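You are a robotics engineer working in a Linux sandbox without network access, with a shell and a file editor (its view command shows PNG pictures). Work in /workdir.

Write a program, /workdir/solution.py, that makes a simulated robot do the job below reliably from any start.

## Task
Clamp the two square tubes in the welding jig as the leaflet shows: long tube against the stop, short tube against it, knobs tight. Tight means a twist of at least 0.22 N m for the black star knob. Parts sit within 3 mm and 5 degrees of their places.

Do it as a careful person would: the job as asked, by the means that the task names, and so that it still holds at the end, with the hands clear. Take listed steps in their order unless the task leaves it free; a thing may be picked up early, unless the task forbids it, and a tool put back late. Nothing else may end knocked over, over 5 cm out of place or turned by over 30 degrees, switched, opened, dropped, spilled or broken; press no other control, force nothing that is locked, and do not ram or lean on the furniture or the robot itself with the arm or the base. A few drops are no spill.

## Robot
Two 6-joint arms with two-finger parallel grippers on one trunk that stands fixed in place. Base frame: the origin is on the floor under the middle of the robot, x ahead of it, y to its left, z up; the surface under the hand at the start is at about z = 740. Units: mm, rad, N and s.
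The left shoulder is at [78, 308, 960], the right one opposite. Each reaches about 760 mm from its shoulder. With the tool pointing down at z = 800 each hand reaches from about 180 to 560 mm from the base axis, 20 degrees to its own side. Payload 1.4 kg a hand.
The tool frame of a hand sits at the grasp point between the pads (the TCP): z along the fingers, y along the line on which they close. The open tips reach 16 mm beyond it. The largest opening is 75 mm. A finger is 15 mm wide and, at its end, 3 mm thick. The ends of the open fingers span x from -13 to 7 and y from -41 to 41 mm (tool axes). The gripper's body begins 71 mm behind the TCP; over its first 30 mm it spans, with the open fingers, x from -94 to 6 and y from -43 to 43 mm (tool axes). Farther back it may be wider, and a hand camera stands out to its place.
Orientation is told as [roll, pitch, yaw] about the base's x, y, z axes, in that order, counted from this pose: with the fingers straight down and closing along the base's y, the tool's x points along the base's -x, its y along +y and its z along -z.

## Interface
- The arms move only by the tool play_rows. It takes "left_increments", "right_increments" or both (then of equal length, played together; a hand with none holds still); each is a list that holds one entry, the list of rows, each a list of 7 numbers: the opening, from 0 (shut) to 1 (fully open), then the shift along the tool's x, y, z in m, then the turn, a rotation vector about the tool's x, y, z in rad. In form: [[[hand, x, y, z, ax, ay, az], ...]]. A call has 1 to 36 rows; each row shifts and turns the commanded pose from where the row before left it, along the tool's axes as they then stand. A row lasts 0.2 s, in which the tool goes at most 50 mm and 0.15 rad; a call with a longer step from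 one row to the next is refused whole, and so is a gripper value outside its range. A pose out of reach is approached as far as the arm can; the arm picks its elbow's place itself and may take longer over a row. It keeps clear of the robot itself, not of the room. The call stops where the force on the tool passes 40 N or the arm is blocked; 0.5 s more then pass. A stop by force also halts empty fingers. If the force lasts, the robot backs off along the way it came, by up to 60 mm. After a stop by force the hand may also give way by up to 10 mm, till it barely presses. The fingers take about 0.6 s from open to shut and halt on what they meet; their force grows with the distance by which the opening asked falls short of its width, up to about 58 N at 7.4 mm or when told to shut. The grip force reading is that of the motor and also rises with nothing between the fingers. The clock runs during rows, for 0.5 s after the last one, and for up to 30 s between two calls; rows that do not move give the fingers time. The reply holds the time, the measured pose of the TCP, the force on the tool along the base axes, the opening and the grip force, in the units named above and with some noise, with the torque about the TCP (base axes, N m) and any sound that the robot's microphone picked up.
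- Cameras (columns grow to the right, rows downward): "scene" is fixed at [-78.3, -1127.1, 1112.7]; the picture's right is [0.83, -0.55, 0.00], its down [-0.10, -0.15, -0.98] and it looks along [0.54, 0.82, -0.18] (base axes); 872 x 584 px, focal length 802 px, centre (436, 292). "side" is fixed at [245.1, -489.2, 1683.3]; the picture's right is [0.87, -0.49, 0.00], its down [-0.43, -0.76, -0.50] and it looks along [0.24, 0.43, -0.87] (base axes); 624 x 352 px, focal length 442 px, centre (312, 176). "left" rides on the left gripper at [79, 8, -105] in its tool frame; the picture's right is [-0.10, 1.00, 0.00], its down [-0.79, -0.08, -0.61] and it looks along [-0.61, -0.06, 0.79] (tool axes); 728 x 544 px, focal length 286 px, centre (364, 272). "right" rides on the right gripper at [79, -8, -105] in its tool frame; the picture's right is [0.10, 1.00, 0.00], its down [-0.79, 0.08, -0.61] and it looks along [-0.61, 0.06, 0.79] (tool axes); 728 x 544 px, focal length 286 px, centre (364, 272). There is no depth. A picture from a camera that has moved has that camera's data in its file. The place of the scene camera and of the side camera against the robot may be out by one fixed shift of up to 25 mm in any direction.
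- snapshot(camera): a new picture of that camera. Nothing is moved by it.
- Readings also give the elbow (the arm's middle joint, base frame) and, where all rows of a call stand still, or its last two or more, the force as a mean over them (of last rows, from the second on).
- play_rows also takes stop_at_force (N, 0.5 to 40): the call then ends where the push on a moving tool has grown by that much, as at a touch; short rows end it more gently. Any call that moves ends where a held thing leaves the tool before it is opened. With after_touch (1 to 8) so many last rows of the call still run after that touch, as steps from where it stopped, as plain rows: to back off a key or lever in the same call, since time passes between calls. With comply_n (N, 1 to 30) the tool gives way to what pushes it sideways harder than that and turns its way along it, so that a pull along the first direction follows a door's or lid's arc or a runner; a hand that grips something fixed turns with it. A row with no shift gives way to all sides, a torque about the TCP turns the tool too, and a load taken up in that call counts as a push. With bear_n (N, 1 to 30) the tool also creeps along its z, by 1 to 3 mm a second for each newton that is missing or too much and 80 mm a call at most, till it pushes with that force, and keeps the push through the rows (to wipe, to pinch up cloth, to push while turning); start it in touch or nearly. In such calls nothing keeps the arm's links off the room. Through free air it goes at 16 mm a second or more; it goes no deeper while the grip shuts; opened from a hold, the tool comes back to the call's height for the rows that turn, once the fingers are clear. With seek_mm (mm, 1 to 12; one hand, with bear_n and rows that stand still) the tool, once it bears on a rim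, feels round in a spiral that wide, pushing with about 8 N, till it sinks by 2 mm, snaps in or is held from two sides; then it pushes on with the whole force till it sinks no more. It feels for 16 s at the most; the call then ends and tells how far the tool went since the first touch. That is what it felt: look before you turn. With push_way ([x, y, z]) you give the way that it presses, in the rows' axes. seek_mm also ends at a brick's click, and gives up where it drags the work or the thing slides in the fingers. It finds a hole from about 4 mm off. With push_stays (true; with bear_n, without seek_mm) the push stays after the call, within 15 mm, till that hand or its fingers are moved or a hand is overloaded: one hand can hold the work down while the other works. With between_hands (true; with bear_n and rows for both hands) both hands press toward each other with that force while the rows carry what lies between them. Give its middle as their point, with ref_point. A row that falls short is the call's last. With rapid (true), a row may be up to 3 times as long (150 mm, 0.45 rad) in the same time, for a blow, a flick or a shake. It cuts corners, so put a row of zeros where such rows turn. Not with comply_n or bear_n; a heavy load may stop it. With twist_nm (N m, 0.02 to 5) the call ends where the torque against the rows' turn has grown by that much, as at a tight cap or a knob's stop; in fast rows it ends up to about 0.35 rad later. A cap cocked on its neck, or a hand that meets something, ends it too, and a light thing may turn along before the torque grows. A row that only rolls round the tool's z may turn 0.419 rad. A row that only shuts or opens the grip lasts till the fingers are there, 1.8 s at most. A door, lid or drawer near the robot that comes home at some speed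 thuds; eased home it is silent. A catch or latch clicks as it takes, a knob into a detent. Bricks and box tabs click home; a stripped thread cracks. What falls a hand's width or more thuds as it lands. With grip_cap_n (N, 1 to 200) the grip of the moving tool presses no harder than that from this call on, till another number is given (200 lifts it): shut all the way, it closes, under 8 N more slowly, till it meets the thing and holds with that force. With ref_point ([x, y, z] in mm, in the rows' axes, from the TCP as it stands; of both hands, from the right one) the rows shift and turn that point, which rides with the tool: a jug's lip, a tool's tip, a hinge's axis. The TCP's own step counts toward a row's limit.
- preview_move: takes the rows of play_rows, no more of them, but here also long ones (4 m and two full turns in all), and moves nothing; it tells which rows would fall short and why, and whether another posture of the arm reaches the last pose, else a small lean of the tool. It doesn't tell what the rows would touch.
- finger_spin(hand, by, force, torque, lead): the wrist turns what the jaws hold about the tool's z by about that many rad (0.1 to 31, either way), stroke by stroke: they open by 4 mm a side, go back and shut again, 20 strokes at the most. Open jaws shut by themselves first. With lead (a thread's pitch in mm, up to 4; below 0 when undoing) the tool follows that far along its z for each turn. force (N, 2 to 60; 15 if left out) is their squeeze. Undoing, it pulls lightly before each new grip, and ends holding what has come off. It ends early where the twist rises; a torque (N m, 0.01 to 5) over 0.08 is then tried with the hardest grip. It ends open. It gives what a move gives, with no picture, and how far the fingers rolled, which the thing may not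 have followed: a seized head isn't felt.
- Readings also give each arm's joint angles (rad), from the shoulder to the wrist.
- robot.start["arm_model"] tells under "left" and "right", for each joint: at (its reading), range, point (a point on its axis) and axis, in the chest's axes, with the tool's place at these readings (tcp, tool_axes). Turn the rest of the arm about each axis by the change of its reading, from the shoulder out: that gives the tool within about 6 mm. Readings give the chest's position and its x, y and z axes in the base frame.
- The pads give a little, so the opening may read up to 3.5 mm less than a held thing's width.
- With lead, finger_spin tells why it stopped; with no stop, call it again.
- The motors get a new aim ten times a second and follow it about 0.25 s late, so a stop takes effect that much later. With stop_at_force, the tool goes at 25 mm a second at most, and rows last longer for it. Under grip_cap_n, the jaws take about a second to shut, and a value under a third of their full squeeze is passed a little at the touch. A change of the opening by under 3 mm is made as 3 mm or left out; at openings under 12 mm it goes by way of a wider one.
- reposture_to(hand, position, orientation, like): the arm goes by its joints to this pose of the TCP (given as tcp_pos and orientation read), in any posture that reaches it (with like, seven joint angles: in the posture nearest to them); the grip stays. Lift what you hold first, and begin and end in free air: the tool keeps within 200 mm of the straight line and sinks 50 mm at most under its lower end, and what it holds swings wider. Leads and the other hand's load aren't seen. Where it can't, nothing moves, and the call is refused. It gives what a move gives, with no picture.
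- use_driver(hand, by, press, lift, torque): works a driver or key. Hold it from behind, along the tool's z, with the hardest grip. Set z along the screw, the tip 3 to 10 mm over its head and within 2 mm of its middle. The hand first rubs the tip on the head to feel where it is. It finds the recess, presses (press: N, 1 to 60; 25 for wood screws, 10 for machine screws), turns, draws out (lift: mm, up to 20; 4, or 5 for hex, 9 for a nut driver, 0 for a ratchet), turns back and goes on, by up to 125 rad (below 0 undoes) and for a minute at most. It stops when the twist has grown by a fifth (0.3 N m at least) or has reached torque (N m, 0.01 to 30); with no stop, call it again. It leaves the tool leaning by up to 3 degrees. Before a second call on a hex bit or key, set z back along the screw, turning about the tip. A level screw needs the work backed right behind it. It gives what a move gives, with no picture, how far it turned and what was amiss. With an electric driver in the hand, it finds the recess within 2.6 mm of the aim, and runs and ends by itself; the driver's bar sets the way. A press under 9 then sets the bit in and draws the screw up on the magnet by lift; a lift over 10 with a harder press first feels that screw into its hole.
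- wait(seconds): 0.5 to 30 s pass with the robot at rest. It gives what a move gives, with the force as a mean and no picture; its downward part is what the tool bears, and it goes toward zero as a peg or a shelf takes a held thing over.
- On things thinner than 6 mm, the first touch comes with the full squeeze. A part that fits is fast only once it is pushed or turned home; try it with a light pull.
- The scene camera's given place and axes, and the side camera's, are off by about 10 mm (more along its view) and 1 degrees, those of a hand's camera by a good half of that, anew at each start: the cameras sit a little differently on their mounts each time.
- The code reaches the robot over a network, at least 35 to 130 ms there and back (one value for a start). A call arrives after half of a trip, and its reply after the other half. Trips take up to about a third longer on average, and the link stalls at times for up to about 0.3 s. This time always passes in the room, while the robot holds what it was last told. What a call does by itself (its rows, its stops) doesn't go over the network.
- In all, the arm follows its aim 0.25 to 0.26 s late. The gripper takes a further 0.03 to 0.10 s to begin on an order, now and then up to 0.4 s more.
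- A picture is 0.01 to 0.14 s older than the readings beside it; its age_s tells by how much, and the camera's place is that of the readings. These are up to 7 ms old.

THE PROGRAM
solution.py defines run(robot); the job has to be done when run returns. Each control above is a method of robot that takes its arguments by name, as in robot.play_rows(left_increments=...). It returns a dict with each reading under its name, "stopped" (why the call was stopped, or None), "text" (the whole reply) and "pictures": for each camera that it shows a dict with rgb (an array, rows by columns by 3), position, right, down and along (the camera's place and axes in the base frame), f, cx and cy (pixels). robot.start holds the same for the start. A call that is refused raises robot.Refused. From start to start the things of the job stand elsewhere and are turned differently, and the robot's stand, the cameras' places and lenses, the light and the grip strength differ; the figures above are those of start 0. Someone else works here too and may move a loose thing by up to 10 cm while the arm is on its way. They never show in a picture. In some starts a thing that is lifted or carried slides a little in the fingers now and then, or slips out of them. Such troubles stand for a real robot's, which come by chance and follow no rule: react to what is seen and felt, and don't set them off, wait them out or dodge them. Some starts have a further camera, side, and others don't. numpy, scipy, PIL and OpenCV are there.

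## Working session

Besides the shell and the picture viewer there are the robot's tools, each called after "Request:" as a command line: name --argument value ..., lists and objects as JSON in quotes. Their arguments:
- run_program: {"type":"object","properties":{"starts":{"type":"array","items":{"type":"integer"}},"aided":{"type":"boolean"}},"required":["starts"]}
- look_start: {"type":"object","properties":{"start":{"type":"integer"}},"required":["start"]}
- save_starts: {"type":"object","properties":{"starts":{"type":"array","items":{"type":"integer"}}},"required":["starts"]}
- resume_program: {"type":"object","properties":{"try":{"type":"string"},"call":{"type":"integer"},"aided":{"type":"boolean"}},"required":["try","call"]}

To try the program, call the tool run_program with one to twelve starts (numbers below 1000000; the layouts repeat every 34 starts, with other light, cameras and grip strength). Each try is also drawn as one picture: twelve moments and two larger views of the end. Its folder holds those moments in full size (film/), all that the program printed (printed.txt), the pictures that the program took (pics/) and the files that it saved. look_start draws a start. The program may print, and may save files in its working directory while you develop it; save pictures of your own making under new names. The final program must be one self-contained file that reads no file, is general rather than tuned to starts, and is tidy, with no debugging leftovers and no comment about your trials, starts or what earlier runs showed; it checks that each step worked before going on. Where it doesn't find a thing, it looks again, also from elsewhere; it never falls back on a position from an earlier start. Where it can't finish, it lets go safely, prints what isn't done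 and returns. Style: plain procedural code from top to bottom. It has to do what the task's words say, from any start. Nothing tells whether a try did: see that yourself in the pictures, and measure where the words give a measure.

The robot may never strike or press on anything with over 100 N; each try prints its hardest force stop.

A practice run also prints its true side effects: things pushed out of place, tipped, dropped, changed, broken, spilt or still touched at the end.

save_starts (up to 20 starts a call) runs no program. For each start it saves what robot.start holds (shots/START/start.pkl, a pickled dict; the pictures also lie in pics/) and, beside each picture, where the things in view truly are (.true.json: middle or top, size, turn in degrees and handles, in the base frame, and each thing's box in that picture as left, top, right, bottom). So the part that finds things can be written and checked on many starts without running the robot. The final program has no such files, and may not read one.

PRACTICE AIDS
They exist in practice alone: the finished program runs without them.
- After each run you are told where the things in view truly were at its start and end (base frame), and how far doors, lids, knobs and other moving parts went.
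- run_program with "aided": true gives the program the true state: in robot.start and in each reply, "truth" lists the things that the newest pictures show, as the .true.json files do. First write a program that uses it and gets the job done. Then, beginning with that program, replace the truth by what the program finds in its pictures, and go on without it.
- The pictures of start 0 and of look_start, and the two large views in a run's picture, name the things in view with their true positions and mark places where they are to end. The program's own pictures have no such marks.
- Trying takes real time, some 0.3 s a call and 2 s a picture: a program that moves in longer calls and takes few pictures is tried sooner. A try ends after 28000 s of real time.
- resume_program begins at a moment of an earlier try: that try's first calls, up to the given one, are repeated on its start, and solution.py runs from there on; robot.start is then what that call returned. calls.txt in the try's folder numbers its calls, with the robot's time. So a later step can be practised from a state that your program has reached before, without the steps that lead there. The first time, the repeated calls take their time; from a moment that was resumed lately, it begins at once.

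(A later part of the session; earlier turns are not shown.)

```bash
cd /workdir && cat src/e_move.py src/f_find.py
```

```text
# ---------------------------------------------------------------- keeping clear

MAP_LOW, MAP_STEP, MAP_SIZE = np.array([-600.0, -900.0]), 2.0, (600, 900)
BEAM = block(-150, 152, -430, 430, 800, 872)
LEAFLET = block(200, 590, -270, 222, BENCH, 300)


def map_cells(points):
    return np.clip(((points[..., :2] - MAP_LOW) / MAP_STEP).round().astype(int), 0, np.array(MAP_SIZE) - 1)


def height_map(cell, margin, without=()):
    """How high things stand at each place, each widened by the margin."""
    bodies = [carry(thing.pose, body.corners) for thing in cell.things if thing not in without
              for body in SHAPES[thing.kind].solids]
    bodies += [carry(cell.arms[0].base, BEAM.corners), LEAFLET.corners]
    heights = np.full(MAP_SIZE, BENCH, np.float32)
    for corners in sorted(bodies, key=lambda corners: corners[:, 2].max()):
        outline = cv2.convexHull(map_cells(corners)[:, ::-1].astype(np.int32))
        cv2.fillConvexPoly(heights, outline, float(corners[:, 2].max()))
    reach = round(margin / MAP_STEP)
    return np.maximum(cv2.dilate(heights, (disc(reach, reach) > 0).astype(np.uint8)), cell.ground)


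def clearance(heights, poses, points):
    """For each pose, how far its lowest point stays above the map."""
    gaps = np.empty(len(poses))
    for start in range(0, len(poses), 500):
        placed = carry_all(poses[start:start + 500], points)
        cells = map_cells(placed)
        gaps[start:start + 500] = (placed[..., 2] - heights[cells[..., 0], cells[..., 1]]).min(1)
    return gaps


def outline_of(arm):
    """Points on the hand and on what it holds, in the tool frame."""
    points = hand_points(round(max(arm.width, arm.opening)))
    if arm.held:
        points = np.vstack([points, carry(arm.grip, SHAPES[arm.held.kind].edges[::3, :3])])
    return points


def eased(arm, poses):
    """Readings for the poses, each leaned about its TCP by as little as puts it in reach."""
    leans = np.repeat(np.r_[np.arange(0, 10, 0.25), np.arange(10, 50.0)], 2) * np.tile([-DEG, DEG], 80)
    outward = poses[:, :3, 3] - carry(arm.base, shoulder(arm.hand))
    facing = spins(2, np.arctan2(outward[:, 1], outward[:, 0]))[:, None]
    axes = facing @ spins(1, leans) @ np.swapaxes(facing, 2, 3) @ poses[:, None, :3, :3]
    joints, reachable = solve(arm, frames(poses[:, None, :3, 3], axes))
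    rows, first = np.arange(len(poses)), reachable.argmax(1)
    return joints[rows, first], reachable[rows, first]


def straight(start, end, step):
    """Poses on the way from start to end, without the start."""
    change = difference(end, start, np.zeros(3))
    count = int(np.ceil(max(size(change[:3]), 200 * size(change[3:]), 1e-3) / step))
    return np.array([nudged(start, change * k / count, start[:3, 3]) for k in range(1, count + 1)])


def divided(hand, waypoints, pace):
    """A path through the waypoints in joint space, in steps that one row can take."""
    path = [waypoints[0]]
    for end in waypoints[1:]:
        for count in range(1, 200):
            piece = np.linspace(path[-1], end, count + 1)
            steps = rows_between(forward(hand, piece))
            if max(np.linalg.norm(steps[:, :3], axis=1).max() / 0.048,
                   np.linalg.norm(steps[:, 3:], axis=1).max() / 0.145) < pace:
                break
        path += list(piece[1:])


def rows_between(poses):
    steps = np.linalg.inv(poses[:-1]) @ poses[1:]
    return np.c_[steps[:, :3, 3] / 1000, rotation_vector(steps[:, :3, :3])]


def rising(arm, joints, rise):
    """Waypoints straight up from these readings, as far as the arm gets."""
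    lifts = np.outer(np.arange(20, rise + 1, 20), Z)
    if not len(lifts):
        return [joints]
    path, reachable = eased(arm, shifted(true_tool(arm, joints), lifts))
    return [joints, *path[np.cumprod(reachable) > 0]]


def route(cell, arm, goal):
    """Waypoints to the goal that go up, across and down as far as the things between ask for."""
    heights, points = height_map(cell, 14, [arm.held]), outline_of(arm)
    best, widest = None, -np.inf
    for out, back in sorted(itertools.product((0, 40, 80, 140), repeat=2), key=sum):
        ascent, descent = rising(arm, arm.joints, out), rising(arm, goal, back)[::-1]
        for arch in (0, 0.2, 0.4):
            across = [ascent[-1], descent[0]]
            if arch:
                across.insert(1, np.mean(across, axis=0) - [0, arch, 0, 0, 0, 0])
            gap = clearance(heights, true_tool(arm, divided(arm.hand, across, 0.5)), points).min()
            if gap > widest + 2:
                best, widest = ascent[:-1] + across + descent[1:], gap
            if gap > 16:
                return best
    if widest < 0:
        raise Trouble("no free way for the %s arm" % arm.hand)
    return best


# ---------------------------------------------------------------- moving

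def note(arm, reply):
    """Take in the readings of a reply."""
    axes = Rotation.from_euler("xyz", reply[arm.hand + "_orientation"]).as_matrix() @ TOOL_DOWN
    arm.joints = refined(arm.hand, joints_read(arm.hand, reply), frame(reply[arm.hand + "_tcp_pos"], axes))
    arm.width = reply[arm.hand + "_gripper_width"]
    arm.force = np.array(reply[arm.hand + "_wrist_force"])
    arm.reply = reply
    return reply


def play(arm, aims, **options):
    """Lead the arm through commanded poses in the base frame. Tells whether it went all the way."""
    steps = rows_between(np.array([arm.aim, *aims]))
    rows = np.c_[np.full(len(steps), arm.opening / FULL_OPENING), steps].tolist()
    for start in range(0, len(rows), 36):
        reply = note(arm, arm.robot.play_rows(**{arm.hand + "_increments": [rows[start:start + 36]]}, **options))
        if reply["stopped"] or "short" in reply["text"]:
            log("  stopped:", reply["stopped"], [line for line in reply["text"].split("\n") if "short" in line])  #DBG
            arm.aim, arm.aim_known = forward(arm.hand, arm.joints), False
            return False
    arm.aim = aims[-1]
    return True


def follow(arm, waypoints, pace=1.0, **options):
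    """Go through readings, commanding ahead of them by what the joints' friction holds back."""
    path = np.array([arm.joints, *waypoints])
    path = path[np.r_[True, np.abs(np.diff(path, axis=0)).max(1) > 1e-5]]
    if len(path) < 2:
        return True
    commands = [backward(arm.hand, arm.aim)]
    for before, after in zip(path, path[1:]):
        arm.sense = np.where(np.abs(after - before) > 1e-3, np.sign(after - before), arm.sense)
        commands.append(after + FRICTION_LAG * arm.sense)
    return play(arm, forward(arm.hand, divided(arm.hand, commands, pace)[1:]), **options)


def travel(cell, arm, goal):
    for _ in range(3):
        if follow(arm, route(cell, arm, goal)[1:], 0.7 if arm.held else 1.0) and np.abs(arm.joints - goal).max() < 0.1:
            return
    raise Trouble("the %s arm is held up" % arm.hand)


def park(cell, arm):
    travel(cell, arm, backward(arm.hand, frame([250, 490 * SIDE[arm.hand], 990], TOOL_DOWN)))


def take_turn(cell, arm):
    """Get the other arm out of the way."""
    if cell.working not in (None, arm):
        park(cell, cell.working)
    cell.working = arm


def look(cell, arm):
    view = make_view(arm, arm.robot.snapshot(camera=arm.hand)["pictures"][arm.hand])
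    cell.views.append(view)
    return view


def viewpoints(cell, arm, target, near, far, steep):
    """Free postures that show the target ahead of the fingers, and the directions it is seen from."""
    count, draw = 2500, cell.random.uniform
    axes = spins(2, draw(-PI, PI, count)) @ spins(1, draw(-1.1, 0.7, count)) @ spins(0, draw(-0.7, 0.7, count)) @ TOOL_DOWN
    mount = camera_mount(arm.hand, arm.flaws)
    sight = unit(np.c_[draw(-0.25, 0.25, count), draw(-0.55, -0.35, count), np.ones(count)]) @ mount[:3, :3].T
    offsets = mount[:3, 3] + sight * draw(near, far, (count, 1))
    poses = frames(target - np.einsum("nij,nj->ni", axes, offsets), axes)
    directions = -np.einsum("nij,nj->ni", axes, sight)
    joints, good = solve(arm, poses)
    good &= (directions[:, 2] > steep) & (joints[:, 2] > CRANK + 0.35)
    good[good] = clearance(height_map(cell, 24), poses[good], hand_points(FULL_OPENING)[::2]) > 24
    if good.sum() < 5 and far < 600:
        return viewpoints(cell, arm, target, near, far + 50, steep - 0.05)
    if not good.any():
        raise Trouble("the %s hand can't get a view" % arm.hand)
    return joints[good], directions[good]


def lock_on_plate(cell, arm):
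    """Find the plate and set the arm's base frame by it."""
    target, reach = np.zeros(3), 240
    for attempt in range(10):
        joints, directions = viewpoints(cell, arm, target, 300, 360, 0.8)
        travel(cell, arm, joints[np.argmax(directions[:, 2] - 0.1 * np.abs(joints - arm.joints).max(1))])
        fit = find_plate(look(cell, arm), target, reach)
        log("plate", arm.hand, fit.score, fit.count, fit.pose[:3, 3])  #DBG
        if fit.score < 0.55 or fit.count < 150:
            target, reach = np.r_[cell.random.uniform(-1, 1, 2) * [100, 200], 0], 240
            continue
        arm.base = spun(Z, -heading(fit.pose)) @ frame(-fit.pose[:3, 3] * [1, 1, 0]) @ arm.base
        if size(fit.pose[:2, 3]) < 35 and abs(heading(fit.pose)) < 0.2 and fit.score > 0.7:
            return
        target, reach = np.zeros(3), 120
    raise Trouble("the jig's plate is not to be seen")


def gauge_arm(cell, arm):
    """Look at the plate from postures that differ widely, and calibrate the arm."""
    joints, directions = viewpoints(cell, arm, np.zeros(3), 190, 330, 0.6)
    spaced = np.c_[joints * [2, 1, 1, 1, 1.5, 0.8], directions]
    chosen = [directions[:, 2].argmax()]
    while len(chosen) < 20:
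        chosen.append(np.linalg.norm(spaced[:, None] - spaced[chosen], axis=2).min(1).argmax())
    while chosen and len(arm.sightings) < 12:
        wanted = chosen[:12 - len(arm.sightings)]
        nearest = min(wanted, key=lambda k: np.abs(joints[k] - arm.joints).max())
        chosen.remove(nearest)
        travel(cell, arm, joints[nearest])
        view = look(cell, arm)
        fit = find_plate(view, np.zeros(3), 30)
        if fit.score > 0.6 and fit.count > 150 and abs(heading(fit.pose)) < 0.3:
            sight_plate(arm, view, fit)
            calibrate(arm)
        log("gauge", arm.hand, fit.score, fit.count, fit.pose[:3, 3])  #DBG
    if len(arm.sightings) < 6:
        raise Trouble("the %s arm can't be calibrated on the plate" % arm.hand)
    log("flaws", arm.misfit, arm.flaws[:3], arm.flaws[3:21] / DEG, arm.flaws[21:24], arm.flaws[24:] / DEG)  #DBG


def set_up(robot):
    cell = Record(arms=[], things=[], views=[], ground=STUD_TOP + 10, working=None, random=np.random.default_rng(0))
    for hand in HANDS:
        arm = Record(robot=robot, hand=hand, base=frame([-465, -80, BENCH - 740]), flaws=USUAL_FLAWS.copy(),
                     sightings=[], sense=np.zeros(6), opening=FULL_OPENING, held=None, grip=None, aim_known=False)
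        note(arm, robot.start)
        arm.aim = forward(hand, arm.joints)
        cell.arms.append(arm)
    return cell


def look_at(cell, arm, target, near, far, count, steep=0.6):
    """Take pictures of a place from directions that differ."""
    joints, directions = viewpoints(cell, arm, target, near, far, steep)
    taken, views = [], []
    for _ in range(count):
        novelty = np.min([np.linalg.norm(directions - other, axis=1) for other in taken + [-Z]], axis=0)
        merit = np.minimum(novelty, 0.75) + 0.4 * directions[:, 2] - 0.1 * np.abs(joints - arm.joints).max(1)
        choice = merit.argmax()
        travel(cell, arm, joints[choice])
        taken.append(directions[choice])
        views.append(look(cell, arm))
    return views


# ---------------------------------------------------------------- finding the things

# For each kind: weights of log red, green and blue that set it off from the wood, the size
# of its patch from above, and the levels at which that patch is looked for.
LOOKS = {"board": ((0.5, 4, -2.5), (280, 240), (-8,)), "rack": ((0.5, 4, -2.5), (240, 160), (-8,)),
         "bridge": ((2, -4, 2), (22, 144), (4, 28)), "long tube": ((-3, 0, 3), (200, 25), (-10, 4)),
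         "short tube": ((-3, 0, 3), (120, 25), (-10, 4)), "cradle": ((-0.8, 0, 0.8), (22, 22), (-14, 2)),
         "stop": ((1.4, 0, -1.4), (18, 18), (-14, 8)), "knob": ((-1.1, -0.7, 0.6), (26, 26), (-14, -4, 12))}
STOCK = {"board": 1, "rack": 1, "bridge": 1, "long tube": 1, "short tube": 1, "cradle": 4, "stop": 1, "knob": 2}
SLABS, TUBES, PINNED = ("board", "rack"), ("long tube", "short tube"), ("cradle", "stop")
WORK_LOW, WORK_HIGH = np.array([-290.0, -580.0]), np.array([330.0, 580.0])

# The ways a thing can lie, as turns from upright, and whether it then looks the same from all sides.
RESTS = {"board": [(X, 0)], "rack": [(X, 0)],
         "bridge": [(X, 0), (Y, 90), (Y, 180), (X, 7), (X, -7)],
         "long tube": [(Y, angle) for angle in (0, -6, 6, -11, 11, -16, 16)],
         "short tube": [(Y, angle) for angle in (0, -10, 10, -20, 20)],
         "cradle": [(X, 0), (X, 52), (X, 90), (Y, 90), (X, 180)],
         "stop": [(X, 0), (X, 90), (X, 180)],
         "knob": [(X, 0), (X, 15), (X, 63), (X, 90), (X, 180)]}


def top_view(views, z, low, high, step):
    """The median colour over the views at each place of a level, and where enough views tell it."""
    places = np.stack(np.meshgrid(np.arange(low[0], high[0], step), np.arange(low[1], high[1], step), [z],
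                                  indexing="ij"), -1)[:, :, 0].astype(np.float32)
    layers, counts = [], 0
    for view in views:
        flat, valid = flatten(view, z, low, high, step)
        distance = np.linalg.norm(places - view.camera[:3, 3].astype(np.float32), axis=-1)
        valid &= distance < min(500, 2.1 * (view.camera[2, 3] - z))
        layers.append(np.where(valid[..., None], flat, 255).astype(np.uint8))
        counts = counts + valid
    ordered = np.sort(layers, axis=0)
    middle = [np.take_along_axis(ordered, np.maximum(k, 0)[None, ..., None], 0)[0] for k in ((counts - 1) // 2, counts // 2)]
    return np.mean(middle, axis=0).astype(np.uint8), counts >= 2


def patch_kernel(patch, angle, step):
    border = 10 if max(patch) < 220 else 16
    reach = int((np.hypot(*patch) / 2 + border) / step)
    offsets = np.stack(np.meshgrid(*[np.arange(-reach, reach + 1) * step] * 2, indexing="ij"), -1)
    outside = (np.abs(offsets @ turn(Z, angle)[:2, :2]) - np.array(patch) / 2).max(-1)
    inner, outer = (outside < -2) & (outside > -2 * border), (outside > 3) & (outside < 3 + border)
    return (inner / inner.sum() - outer / outer.sum()).astype(np.float32)


def likely_places(cell, kind, top_views, low, step):
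    """Places and headings where a patch of the kind's colour lies, the clearest first."""
    weights, patch, levels = LOOKS[kind]
    responses, angles = [], np.arange(0, PI, 3 * DEG) if max(patch) > 50 else [0.0]
    for z in levels:
        colours, valid = top_views(z)
        tint = np.log(colours + np.float32(12)) @ np.float32(weights)
        if kind not in SLABS:
            tint = np.clip(tint - np.log(cv2.medianBlur(colours, 41) + np.float32(12)) @ np.float32(weights), 0, 1.2)
        tint = np.where(valid, tint, np.median(tint[valid]) if valid.any() else 0).astype(np.float32)
        responses.append([cv2.filter2D(tint, -1, patch_kernel(patch, angle, step)) for angle in angles])
    responses = np.max(responses, axis=0)
    response = responses.max(0)
    rows, columns = np.nonzero((response == cv2.dilate(response, np.ones((9, 9)))) & (response > 0.12))
    order = np.argsort(-response[rows, columns])
    return [(low + step * np.array([i, j]), angles[responses[:, i, j].argmax()], response[i, j])
            for i, j in zip(rows[order], columns[order])]


def covers(thing, place, margin):
    """Whether a place lies within the thing's footprint."""
    outline = cv2.convexHull(carry(thing.pose, SHAPES[thing.kind].corners)[:, :2].astype(np.float32))
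    return cv2.pointPolygonTest(outline, (float(place[0]), float(place[1])), True) > -margin


def resting_poses(cell, kind, place, angle):
    """The poses in which a thing could lie with its middle at about this place."""
    model, large = SHAPES[kind], max(LOOKS[kind][1]) > 50
    under = [thing for thing in cell.things if thing.kind in ("plate",) + SLABS and kind not in SLABS]
    tops = [carry(thing.pose, SLAB * Z * (thing.kind != "plate"))[2] for thing in under if covers(thing, place, 8)]
    levels = tops + [BENCH] * (not any(covers(thing, place, -model.radius) for thing in under))
    poses = []
    for axis, degrees in RESTS[kind]:
        if large:
            headings = angle + np.array([-3, 0, 3]) * DEG
            headings = np.r_[headings, headings + PI] if kind == "bridge" and degrees == 90 else headings
        elif degrees % 180 == 0:
            headings = {"cradle": np.arange(0, 180, 12), "stop": [0], "knob": [0, 13, 26, 39]}[kind] * np.array(DEG)
        else:
            headings = np.arange(0, 360, 30 if degrees < 30 else 15) * DEG
        for axes in spins(2, headings) @ turn(axis, degrees * DEG):
            heights = [level - (model.corners @ axes[2]).min() for level in levels]
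            heights += tops if kind in PINNED and degrees == 0 else []
            poses += [frame([*(place - (axes @ model.middle)[:2]), z], axes) for z in heights]
    return poses


def edge_field(view, middle, radius):
    """Around a place in a picture, the clarity of edges as vectors at twice their angle."""
    pixel, depth = project(view, middle)
    scale = view.focal / depth
    half = int(min(1.6 * radius * scale, 700)) + 12
    corner = np.round(pixel) - half
    crop = cv2.warpAffine(view.image, np.c_[np.eye(2), -corner], (2 * half, 2 * half), borderMode=cv2.BORDER_REPLICATE)
    roots = cv2.GaussianBlur(np.sqrt(crop + np.float32(50)), (0, 0), 0.7)
    across, down = (cv2.Sobel(roots, -1, *order, scale=0.25) for order in ((1, 0), (0, 1)))
    energy = (across ** 2 + down ** 2).mean(2)
    field = np.dstack([(across ** 2 - down ** 2).mean(2), 2 * (across * down).mean(2)]) / (energy[..., None] + 0.4)
    return cv2.GaussianBlur(field, (0, 0), 1.1 * scale), corner


def search(views, model, poses, reach, others):
    """The poses, each shifted on the level to where the edges suit it best, the best first."""
    steps = np.arange(-reach, reach + 1, 2.0)
    shifts = np.stack(np.meshgrid(steps, steps, [0]), -1).reshape(-1, 3)
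    fields = [edge_field(view, carry(poses[0], model.middle), model.radius + 2 * reach) for view in views]
    ranked = []
    for pose in poses:
        total, count = np.zeros(len(shifts)), 0
        for view, (field, corner) in zip(views, fields):
            edges = visible_edges(view, model, pose, others)
            edges = edges[::len(edges) // 70 + 1]
            if len(edges):
                points = carry(pose, edges[:, :3])
                along = unit(project(view, points + 0.1 * edges[:, 3:6] @ pose[:3, :3].T)[0] - project(view, points)[0])
                wanted = np.c_[along[:, 1] ** 2 - along[:, 0] ** 2, -2 * along[:, 0] * along[:, 1]]
                total += (sample(field, project(view, points + shifts[:, None])[0] - corner) * wanted).sum((1, 2))
                count += len(edges)
        ranked.append((total.max() / (count + 30), shifted(pose, shifts[total.argmax()])))
    return [pose for _, pose in sorted(ranked, key=lambda entry: -entry[0])]


def best_views(views, place, others, count):
    """The views that show a place largest, and from different sides."""
    probes = place + np.array([[0, 0, 0], [12, 0, 0], [-12, 0, 0], [0, 12, 0], [0, -12, 0]])
    left = [view for view in views if in_sight(view, probes, others).sum() >= 4]
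    chosen = []
    while left and len(chosen) < count:
        sights = np.array([view.camera[:3, 3] - place for view in left])
        novelty = np.min([np.linalg.norm(unit(sights) - other, axis=1) for other in
                          [-Z] + [unit(view.camera[:3, 3] - place) for view in chosen]], axis=0)
        chosen.append(left.pop(np.argmax(np.minimum(novelty + 0.1, 0.7) * sights[:, 2] ** 0.5 / np.sum(sights ** 2, axis=1))))
    return chosen


def tint_of(views, kind, pose, others):
    """How much more of the kind's colour the views show on a pose than around it."""
    model, weights = SHAPES[kind], np.array(LOOKS[kind][0])
    inner = carry(pose, model.core)
    ring = circle(max(LOOKS[kind][1]) / 2 + 22, inner[:, 2].min(), carry(pose, model.middle))
    differences = [0.0]
    for view in views:
        on, off = (points[in_sight(view, points, others)] for points in (inner, ring))
        if len(on) and len(off):
            on, off = (np.log(sample(view.image, project(view, points)[0][None])[0] + 12) @ weights for points in (on, off))
            differences.append(np.mean(on) - np.median(off))
    return float(np.median(differences[1:] or differences))


def rest_leeway(kind):
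    return leeway((6, 6, 0.7), (0.3, 0.3, 4)) if kind in SLABS else leeway((4, 4, 2), (5, 5, 10))


def identify(cell, views, kind, place, angle, ignored=None):
    """The best fit of a kind at about a place, or None where it can't be seen."""
    model, others = SHAPES[kind], [thing for thing in cell.things if thing is not ignored]
    poses = resting_poses(cell, kind, place, angle)
    large = max(LOOKS[kind][1]) > 50
    views = best_views(views, np.r_[place, 25], [], 8 if large else 5)
    if len(views) < 2:
        return None
    guesses = search(views, model, poses, 16 if large else 10, others)[:6]
    fit = best_of(fit_pose(views, model, guess, rest_leeway(kind), others, (3, 2, 2, 1.5, 1, 1)) for guess in guesses)
    fit.tint = 1.0 if kind in SLABS else tint_of(views, kind, fit.pose, others)
    return fit


def detect(cell, views, low=WORK_LOW, high=WORK_HIGH):
    """Add the things that are still missing, as far as these views show them."""
    step = 2.5
    top_views = functools.lru_cache(lambda z: top_view(views, z, low, high, step))
    for kind, stock in STOCK.items():
        missing = stock - sum(thing.kind == kind for thing in cell.things)
        if missing <= 0:
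            continue
        found, tried = [], 0
        for place, angle, response in likely_places(cell, kind, top_views, low, step):
            taken = [thing for thing in cell.things + found if thing.kind not in SLABS or kind in SLABS]
            if any(covers(thing, place, 4) for thing in taken) or covers(Record(kind="leaflet", pose=np.eye(4)), place, -10):
                continue
            fit = identify(cell, views, kind, place, angle)
            tried += 1
            if fit:
                log("   cand", kind, place, response, "score", fit.score, fit.count, "tint", fit.tint, carry(fit.pose, SHAPES[kind].middle), slope(fit.pose) / DEG)  #DBG
            if fit and fit.score > 0.3 and fit.tint > 0.25:
                found.append(Record(kind=kind, pose=fit.pose, halo=2.0, merit=fit.score * min(fit.tint, 0.6), placed=False))
            if tried >= missing + 3 or sum(thing.merit > 0.3 for thing in found) >= missing:
                break
        cell.things += sorted(found, key=lambda thing: -thing.merit)[:missing]
```

```bash
cd /workdir && cat build.py dbg.py dev.py x2.py t11.py t12.py
```

```text
import sys,glob
extra=sys.argv[1] if len(sys.argv)>1 else None
final=extra=='final'
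text=''.join(open(f).read() for f in sorted(glob.glob('/workdir/src/*.py')))
if final:
    text=''.join(l for l in text.splitlines(True) if not l.rstrip().endswith('#DBG'))
else:
    text+='\n'+open('/workdir/dbg.py').read()
    if extra:text+='\n'+open(extra).read()
open('/workdir/solution.py','w').write(text.rstrip()+'\n')
compile(text,'solution.py','exec');print(len(text.splitlines()),'lines')
import pickle,time
np.set_printoptions(suppress=True,precision=2,linewidth=220)
import sys as _sys
LOGFILE=_sys.stdout if 'OFFLINE' in globals() else open('log.txt','w')
def log(*a):
    print(*[round(float(x),2) if isinstance(x,(float,np.floating)) else x for x in a],file=LOGFILE,flush=True)
def pack_view(v):
    d={k:x for k,x in v.__dict__.items() if k not in('image','clear','hand','arm','held') and not k.startswith('_')}
    d['jpg']=cv2.imencode('.webp',v.image,[cv2.IMWRITE_WEBP_QUALITY,101])[1];d['mask']=cv2.imencode('.png',v.clear.astype(np.uint8))[1]
    d['h']=v.arm.hand;d['held']=[(t.kind,t.pose) for t in v.held];d['solids']=[(b.corners,b.planes) for b in v.hand]
    return d
def dump(cell,name='cell.pkl',first=0):
    pickle.dump(dict(views=[pack_view(v) for v in cell.views[first:]],arms=[dict(hand=a.hand,base=a.base,flaws=a.flaws,sightings=[s.__dict__ for s in a.sightings]) for a in cell.arms],
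        things=[{k:x for k,x in t.__dict__.items() if isinstance(x,(str,float,int,bool,np.ndarray,type(None)))} for t in cell.things]),open(name,'wb'))
import glob,pickle,sys,os
def load(names=None):
    ns={'OFFLINE':1}
    for f in sorted(glob.glob('/workdir/src/*.py')):
        if names is None or os.path.basename(f)[0] in names: exec(compile(open(f).read(),f,'exec'),ns)
    exec(open('/workdir/dbg.py').read(),ns)
    return ns
def overlay(ns,view,items,half=None,centre=None,k=4,gamma=.7,others=()):
    import numpy as np,cv2
    im=np.clip(255*(np.maximum(view.image[...,::-1],0)/255.)**gamma,0,255).astype(np.uint8)
    o=np.zeros(2)
    if half:
        c=ns['project'](view,np.array([centre]))[0][0].round().astype(int);c=np.clip(c,-half,[728+half,544+half]);o=c-half
        im=cv2.warpAffine(im,np.float32([[1,0,-o[0]],[0,1,-o[1]]]),(2*half,2*half))
    im=cv2.resize(im,None,fx=k,fy=k,interpolation=cv2.INTER_CUBIC)
    for model,pose in items:
        e=ns['visible_edges'](view,model,pose,others)
        for u in ns['project'](view,ns['carry'](pose,e[:,:3]))[0]:
            cv2.circle(im,tuple((((u-o+.5)*k-.5)*4).round().astype(int).tolist()),4 if k>=2 else 2,(0,255,0),-1,cv2.LINE_AA,2)
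    return im

def loadcell(ns,path):
    import numpy as np,cv2
    R=ns['Record'];d=pickle.load(open(path,'rb'))
    cell=R(arms=[R(hand=a['hand'],base=a['base'],flaws=a['flaws'],sightings=[R(**s) for s in a['sightings']],held=None,width=75,opening=75,sense=np.zeros(6)) for a in d['arms']],things=[R(**t) for t in d['things']],views=[],ground=-26.,random=np.random.default_rng(0))
    for v in d['views']:
        v=dict(v);im=cv2.imdecode(v.pop('jpg'),1);m=cv2.imdecode(v.pop('mask'),0)>0
        v['held']=[R(kind=k,pose=p,halo=1.5) for k,p in v['held']];v['hand']=[R(corners=c,planes=p) for c,p in v.pop('solids')]
        cell.views.append(R(image=im,clear=m,arm=cell.arms[v['h']=='right'],**v))
    return cell
def recal(ns,cell):
    for v in cell.views:
        v.tool=ns['true_tool'](v.arm,v.joints,v.sense);v.camera=v.tool@ns['camera_mount'](v.arm.hand,v.arm.flaws)
def show(v,g=.7):
    import numpy as np
    return np.clip(255*(v.image[...,::-1]/255.)**g,0,255).astype(np.uint8)
def truth(s):
    import numpy as np
    from truth import things
    T=things(s%34);pl=np.array([t for t in T if 'plate' in t['name']][0]['centre']);pl[2]=766;out=[]
    for t in T:
        n=t['name'];k='long tube' if 'long' in n else 'short tube' if 'short' in n else n.split()[-1]
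        if k not in('leaflet','plate') and not any(o[0]==k and np.linalg.norm(o[1]+pl-t['centre'])<6 for o in out):out.append((k,np.array(t['centre'])-pl,t['yaw'],t['tilt']))
    return out
def run(robot):
    cell=set_up(robot)
    for arm in cell.arms:park(cell,arm)
    for arm in cell.arms:
        take_turn(cell,arm)
        if arm is cell.arms[1]:arm.base=cell.arms[0].base
        lock_on_plate(cell,arm);gauge_arm(cell,arm)
        s=SIDE[arm.hand];log('n',len(cell.views))
        for x,y in((-150,200),(-150,400),(10,410),(170,400),(170,220),(10,240)):
            look_at(cell,arm,np.array([x,y*s,BENCH]),260,320,2)
    log('t',arm.reply['time_s'])
    dump(cell)
from dev import *
from sheet import sheet
ns=load();globals().update(ns)
verbose='-v' in sys.argv
if not verbose:ns['log']=lambda *a:None
for path in [a for a in sys.argv[1:] if a!='-v']:
    s=int(path.split('start')[1].strip('/'))
    c=loadcell(ns,f'{path}/cell.pkl')
    if os.path.exists(f'{path}/flaws.pkl'):
        for arm,f in zip(c.arms,pickle.load(open(f'{path}/flaws.pkl','rb'))):arm.flaws=f
    recal(ns,c)
    c.things=[Record(kind='plate',pose=np.eye(4),halo=1.)];t=time.time()
    detect(c,c.views);out=[]
    for k,p,yaw,tilt in truth(s):
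        m=[t for t in c.things if t.kind==k]
        if not m:out.append(k+' MISSING');continue
        b=min(m,key=lambda t:size(carry(t.pose,SHAPES[k].middle)-p));d=size(carry(b.pose,SHAPES[k].middle)-p);e=slope(b.pose)/DEG-tilt
        if k in TUBES:e=(e+45)%90-45
        out.append('%s %.1f/%.0f m%.2f%s'%(k[:5],d,e,b.merit,' BAD' if d>3.5 or abs(e)>5 else ''))
    print(s,'%.0fs'%(time.time()-t),' | '.join(out))
    pickle.dump([t.__dict__ for t in c.things],open(f'{path}/things.pkl','wb'))
from dev import *
from sheet import sheet
ns=load();globals().update(ns)
V=pickle.load(open('geo.pkl','rb'))
def mkview(e):
    C=e['D'].copy();C[:3,3]-=[440,30,764]
    cl=np.ones((544,728),bool)
    h='left' if e.get('h','left')=='left' else 'right'
    v=Record(camera=C,focal=285.9,centre=np.array([363.5,271.5]),image=e['rgb'],clear=cl,held=[],hand=hand_solids(75),tool=C@inverse(camera_mount(h)))
    cl[200:]=False
    return v
print(sorted(set(e['tag'] for e in V)))
def cradle(gap=13.3,base=6,top=24,w=19,t=11,ch=2.2,chz=3,pin=7.8,pl=16,pc=0.):
    wall = [(gap, base), (gap, top-chz), (gap+ch, top), (w, top), (w, 0)]
    outline = [(y, z) for y, z in wall[::-1]] + [(-y, z) for y, z in wall]
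    p = (circle(pin, -pl), circle(pin, 0))
    solids = [block(-t, t, -w, w, 0, base), solid(np.vstack(p))]
    solids += [solid([[x, side * y, z] for y, z in wall + [(gap, 0)] for x in (-t, t)]) for side in (-1, 1)]
    return shape([(profile(outline, -t), profile(outline, t)), p], solids=solids, step=1)
def stop(r=11.5,top=34,pin=7.8,pl=16):return shape([(circle(r, 0), circle(r, top)), (circle(pin, -pl), circle(pin, 0))],step=1)
def bridge(L=72,leg=66,under=31,top=41,t=11,hole=5):
    outline = [(-L, 0), (-leg, 0), (-leg, under), (leg, under), (leg, 0), (L, 0), (L, top), (-L, top)]
    solids = [block(-t, t, -L, L, under, top), block(-t, t, -L, -leg, 0, under),block(-t, t, leg, L, 0, under)]
    marks = [marking(circle(hole, z, (0, y), 16), normal, 1) for y in (-45, 45) for z, normal in ((top, Z), (under, -Z))]
    return shape([(profile(outline, -t), profile(outline, t))], marks, solids, step=1.5)
G={'cradle':(cradle,'cradle[256',frame([256-440,-108,-8],turn(Z,110*DEG))),'stop':(stop,'stop',frame([225,272,-8])),'bridge':(bridge,'bridge',frame([387-440,-286,-6],turn(Z,-2*DEG)))}
import inspect
ims=[]
for k,(fn,tag,g) in G.items():
    vs=[mkview(e) for e in V if tag in e['tag']]
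    P={n:p.default for n,p in inspect.signature(fn).parameters.items()}
    if k=='bridge':P.update(leg=64,under=33)
    f=fit_pose(vs,fn(**P),g,leeway(5,5));g=f.pose
    def sc(P):return fit_pose(vs,fn(**P),g,leeway(5,5),spreads=(2,1.5,1)).score
    best=sc(P)
    for d in(1,.5,.5,.25,.25,.12):
        for n in P:
            for sg in(1,-1):
                Q=dict(P);Q[n]+=sg*d;s=sc(Q)
                if s>best+1e-4:best,P=s,Q;break
    f=fit_pose(vs,fn(**P),g,leeway(5,5));print(k,f.score,{n:round(v,2) for n,v in P.items()},f.pose[:3,3])
    for v in vs[:4]:
        f1=fit_pose([v],fn(**P),f.pose,leeway(.8,.1),slack=0)
        ims.append(overlay(ns,v,[(fn(**P),f1.pose)],60 if k!='bridge' else 120,carry(f.pose,SHAPES[k].middle),4 if k!='bridge' else 2))
vs=[mkview(e) for e in V if 'knob' in e['tag'] and '315' in e['tag']]
f=best_of(fit_pose(vs,SHAPES['knob'],frame([315-440,-362,-6],turn(Z,a)),leeway(5,5)) for a in(0,.3,.6));print(f.score,f.pose[:3,3])
for v in vs[:4]:
    f1=fit_pose([v],SHAPES['knob'],f.pose,leeway(.8,.1),slack=0);ims.append(overlay(ns,v,[(SHAPES['knob'],f1.pose)],60,carry(f.pose,[0,0,14]),4,.5))
sheet(ims,'v/a.png',4,420)
```

View /workdir/start0/pics/000_side.png

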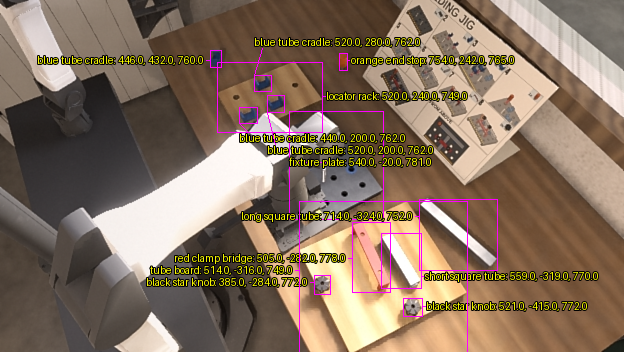

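View /workdir/v/a.png

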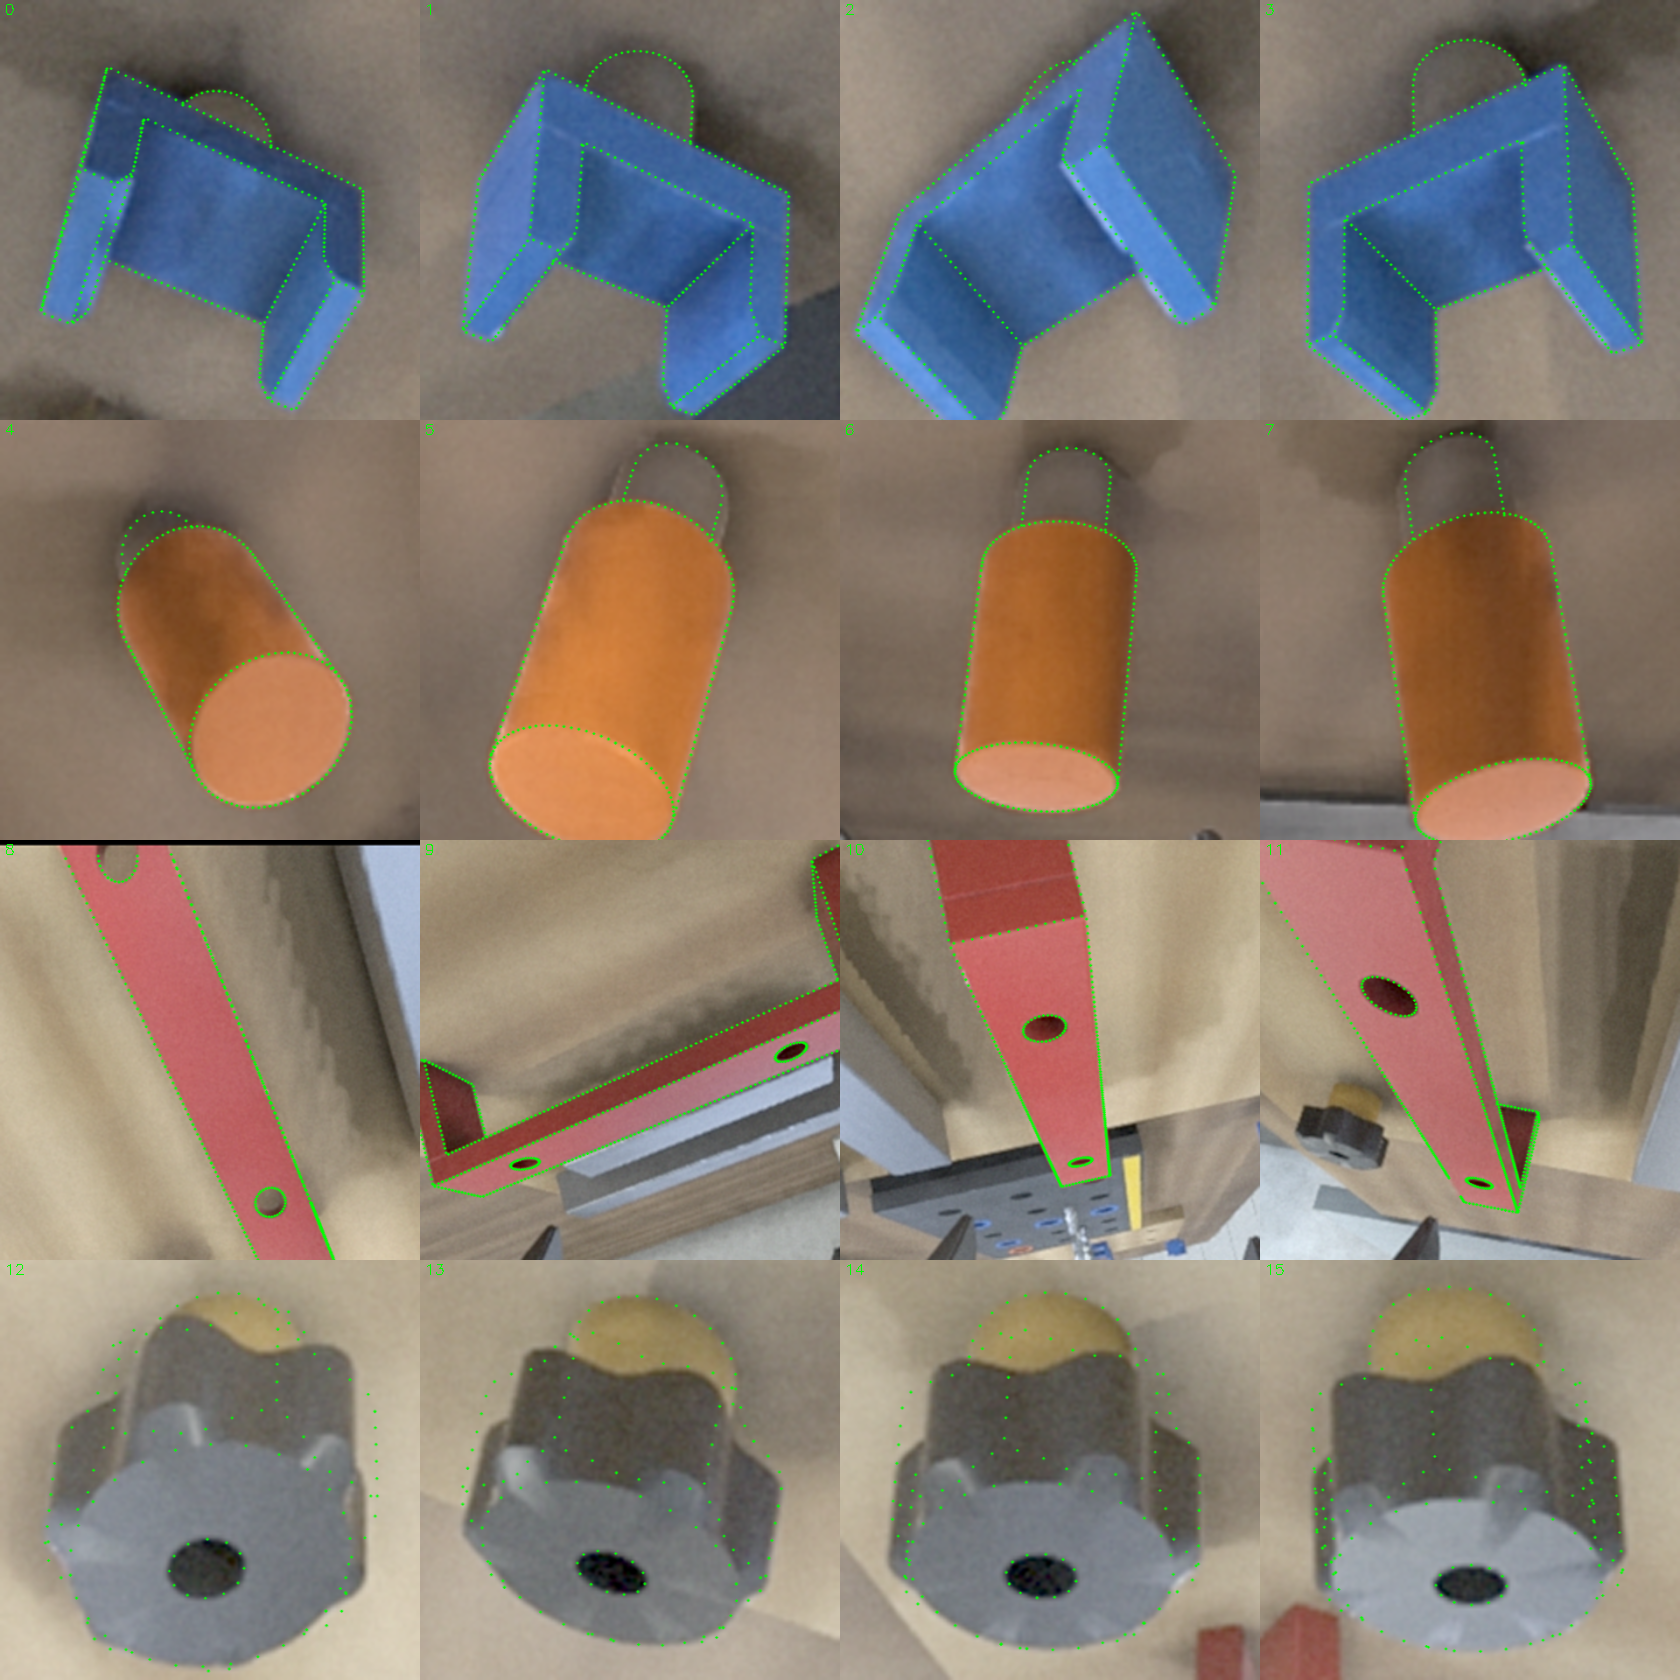

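```bash
cd /workdir && cat truth.py sheet.py && ls shots | head -50 && cat shots/0/*side*.true.json | head -120
```

```text
import json,glob
def things(s):
    out={}
    for f in sorted(glob.glob(f'shots/{s}/pics/*.true.json')):
        for t in json.load(open(f))['things']:
            out[(t['name'],tuple(t['centre']))]=t
    return sorted(out.values(),key=lambda t:t['name'])
if __name__=='__main__':
  for s in range(34):
    print('---',s, 'side' if glob.glob(f'shots/{s}/pics/*side.png') else '')
    for t in things(s):
        ex={k:v for k,v in t.items() if k not in('name','centre','size','yaw','tilt','foot_top_z','box')}
        print('  ',t['name'].split()[-1],*[int(c) for c in t['centre']],'y',int(t['yaw']),'t',t['tilt'],*[int(c) for c in t['foot_top_z']],ex or '',end=' |')
    print()
import sys,cv2,numpy as np
def sheet(files,out,cols=3,w=640,labels=None):
    ims=[]
    for i,f in enumerate(files):
        im=cv2.imread(f) if isinstance(f,str) else f
        if im is None: continue
        im=cv2.resize(im,(w,int(im.shape[0]*w/im.shape[1])),interpolation=cv2.INTER_AREA if im.shape[1]>w else cv2.INTER_CUBIC)
        cv2.putText(im,labels[i] if labels else (f[-30:] if isinstance(f,str) else str(i)),(4,14),0,0.5,(0,255,0),1)
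        ims.append(im)
    h=max(i.shape[0] for i in ims)
    rows=(len(ims)+cols-1)//cols
    S=np.zeros((rows*h,cols*w,3),np.uint8)
    for i,im in enumerate(ims):
        S[i//cols*h:i//cols*h+im.shape[0],i%cols*w:(i%cols+1)*w]=im
    cv2.imwrite(out,S)
if __name__=='__main__':
    sheet(sys.argv[4:],sys.argv[1],int(sys.argv[2]),int(sys.argv[3]))
0
1
10
11
12
13
14
15
16
17
18
19
2
20
21
22
23
24
25
26
27
28
29
3
30
31
32
33
4
5
6
7
8
9cat: 'shots/0/*side*.true.json': No such file or directory
```

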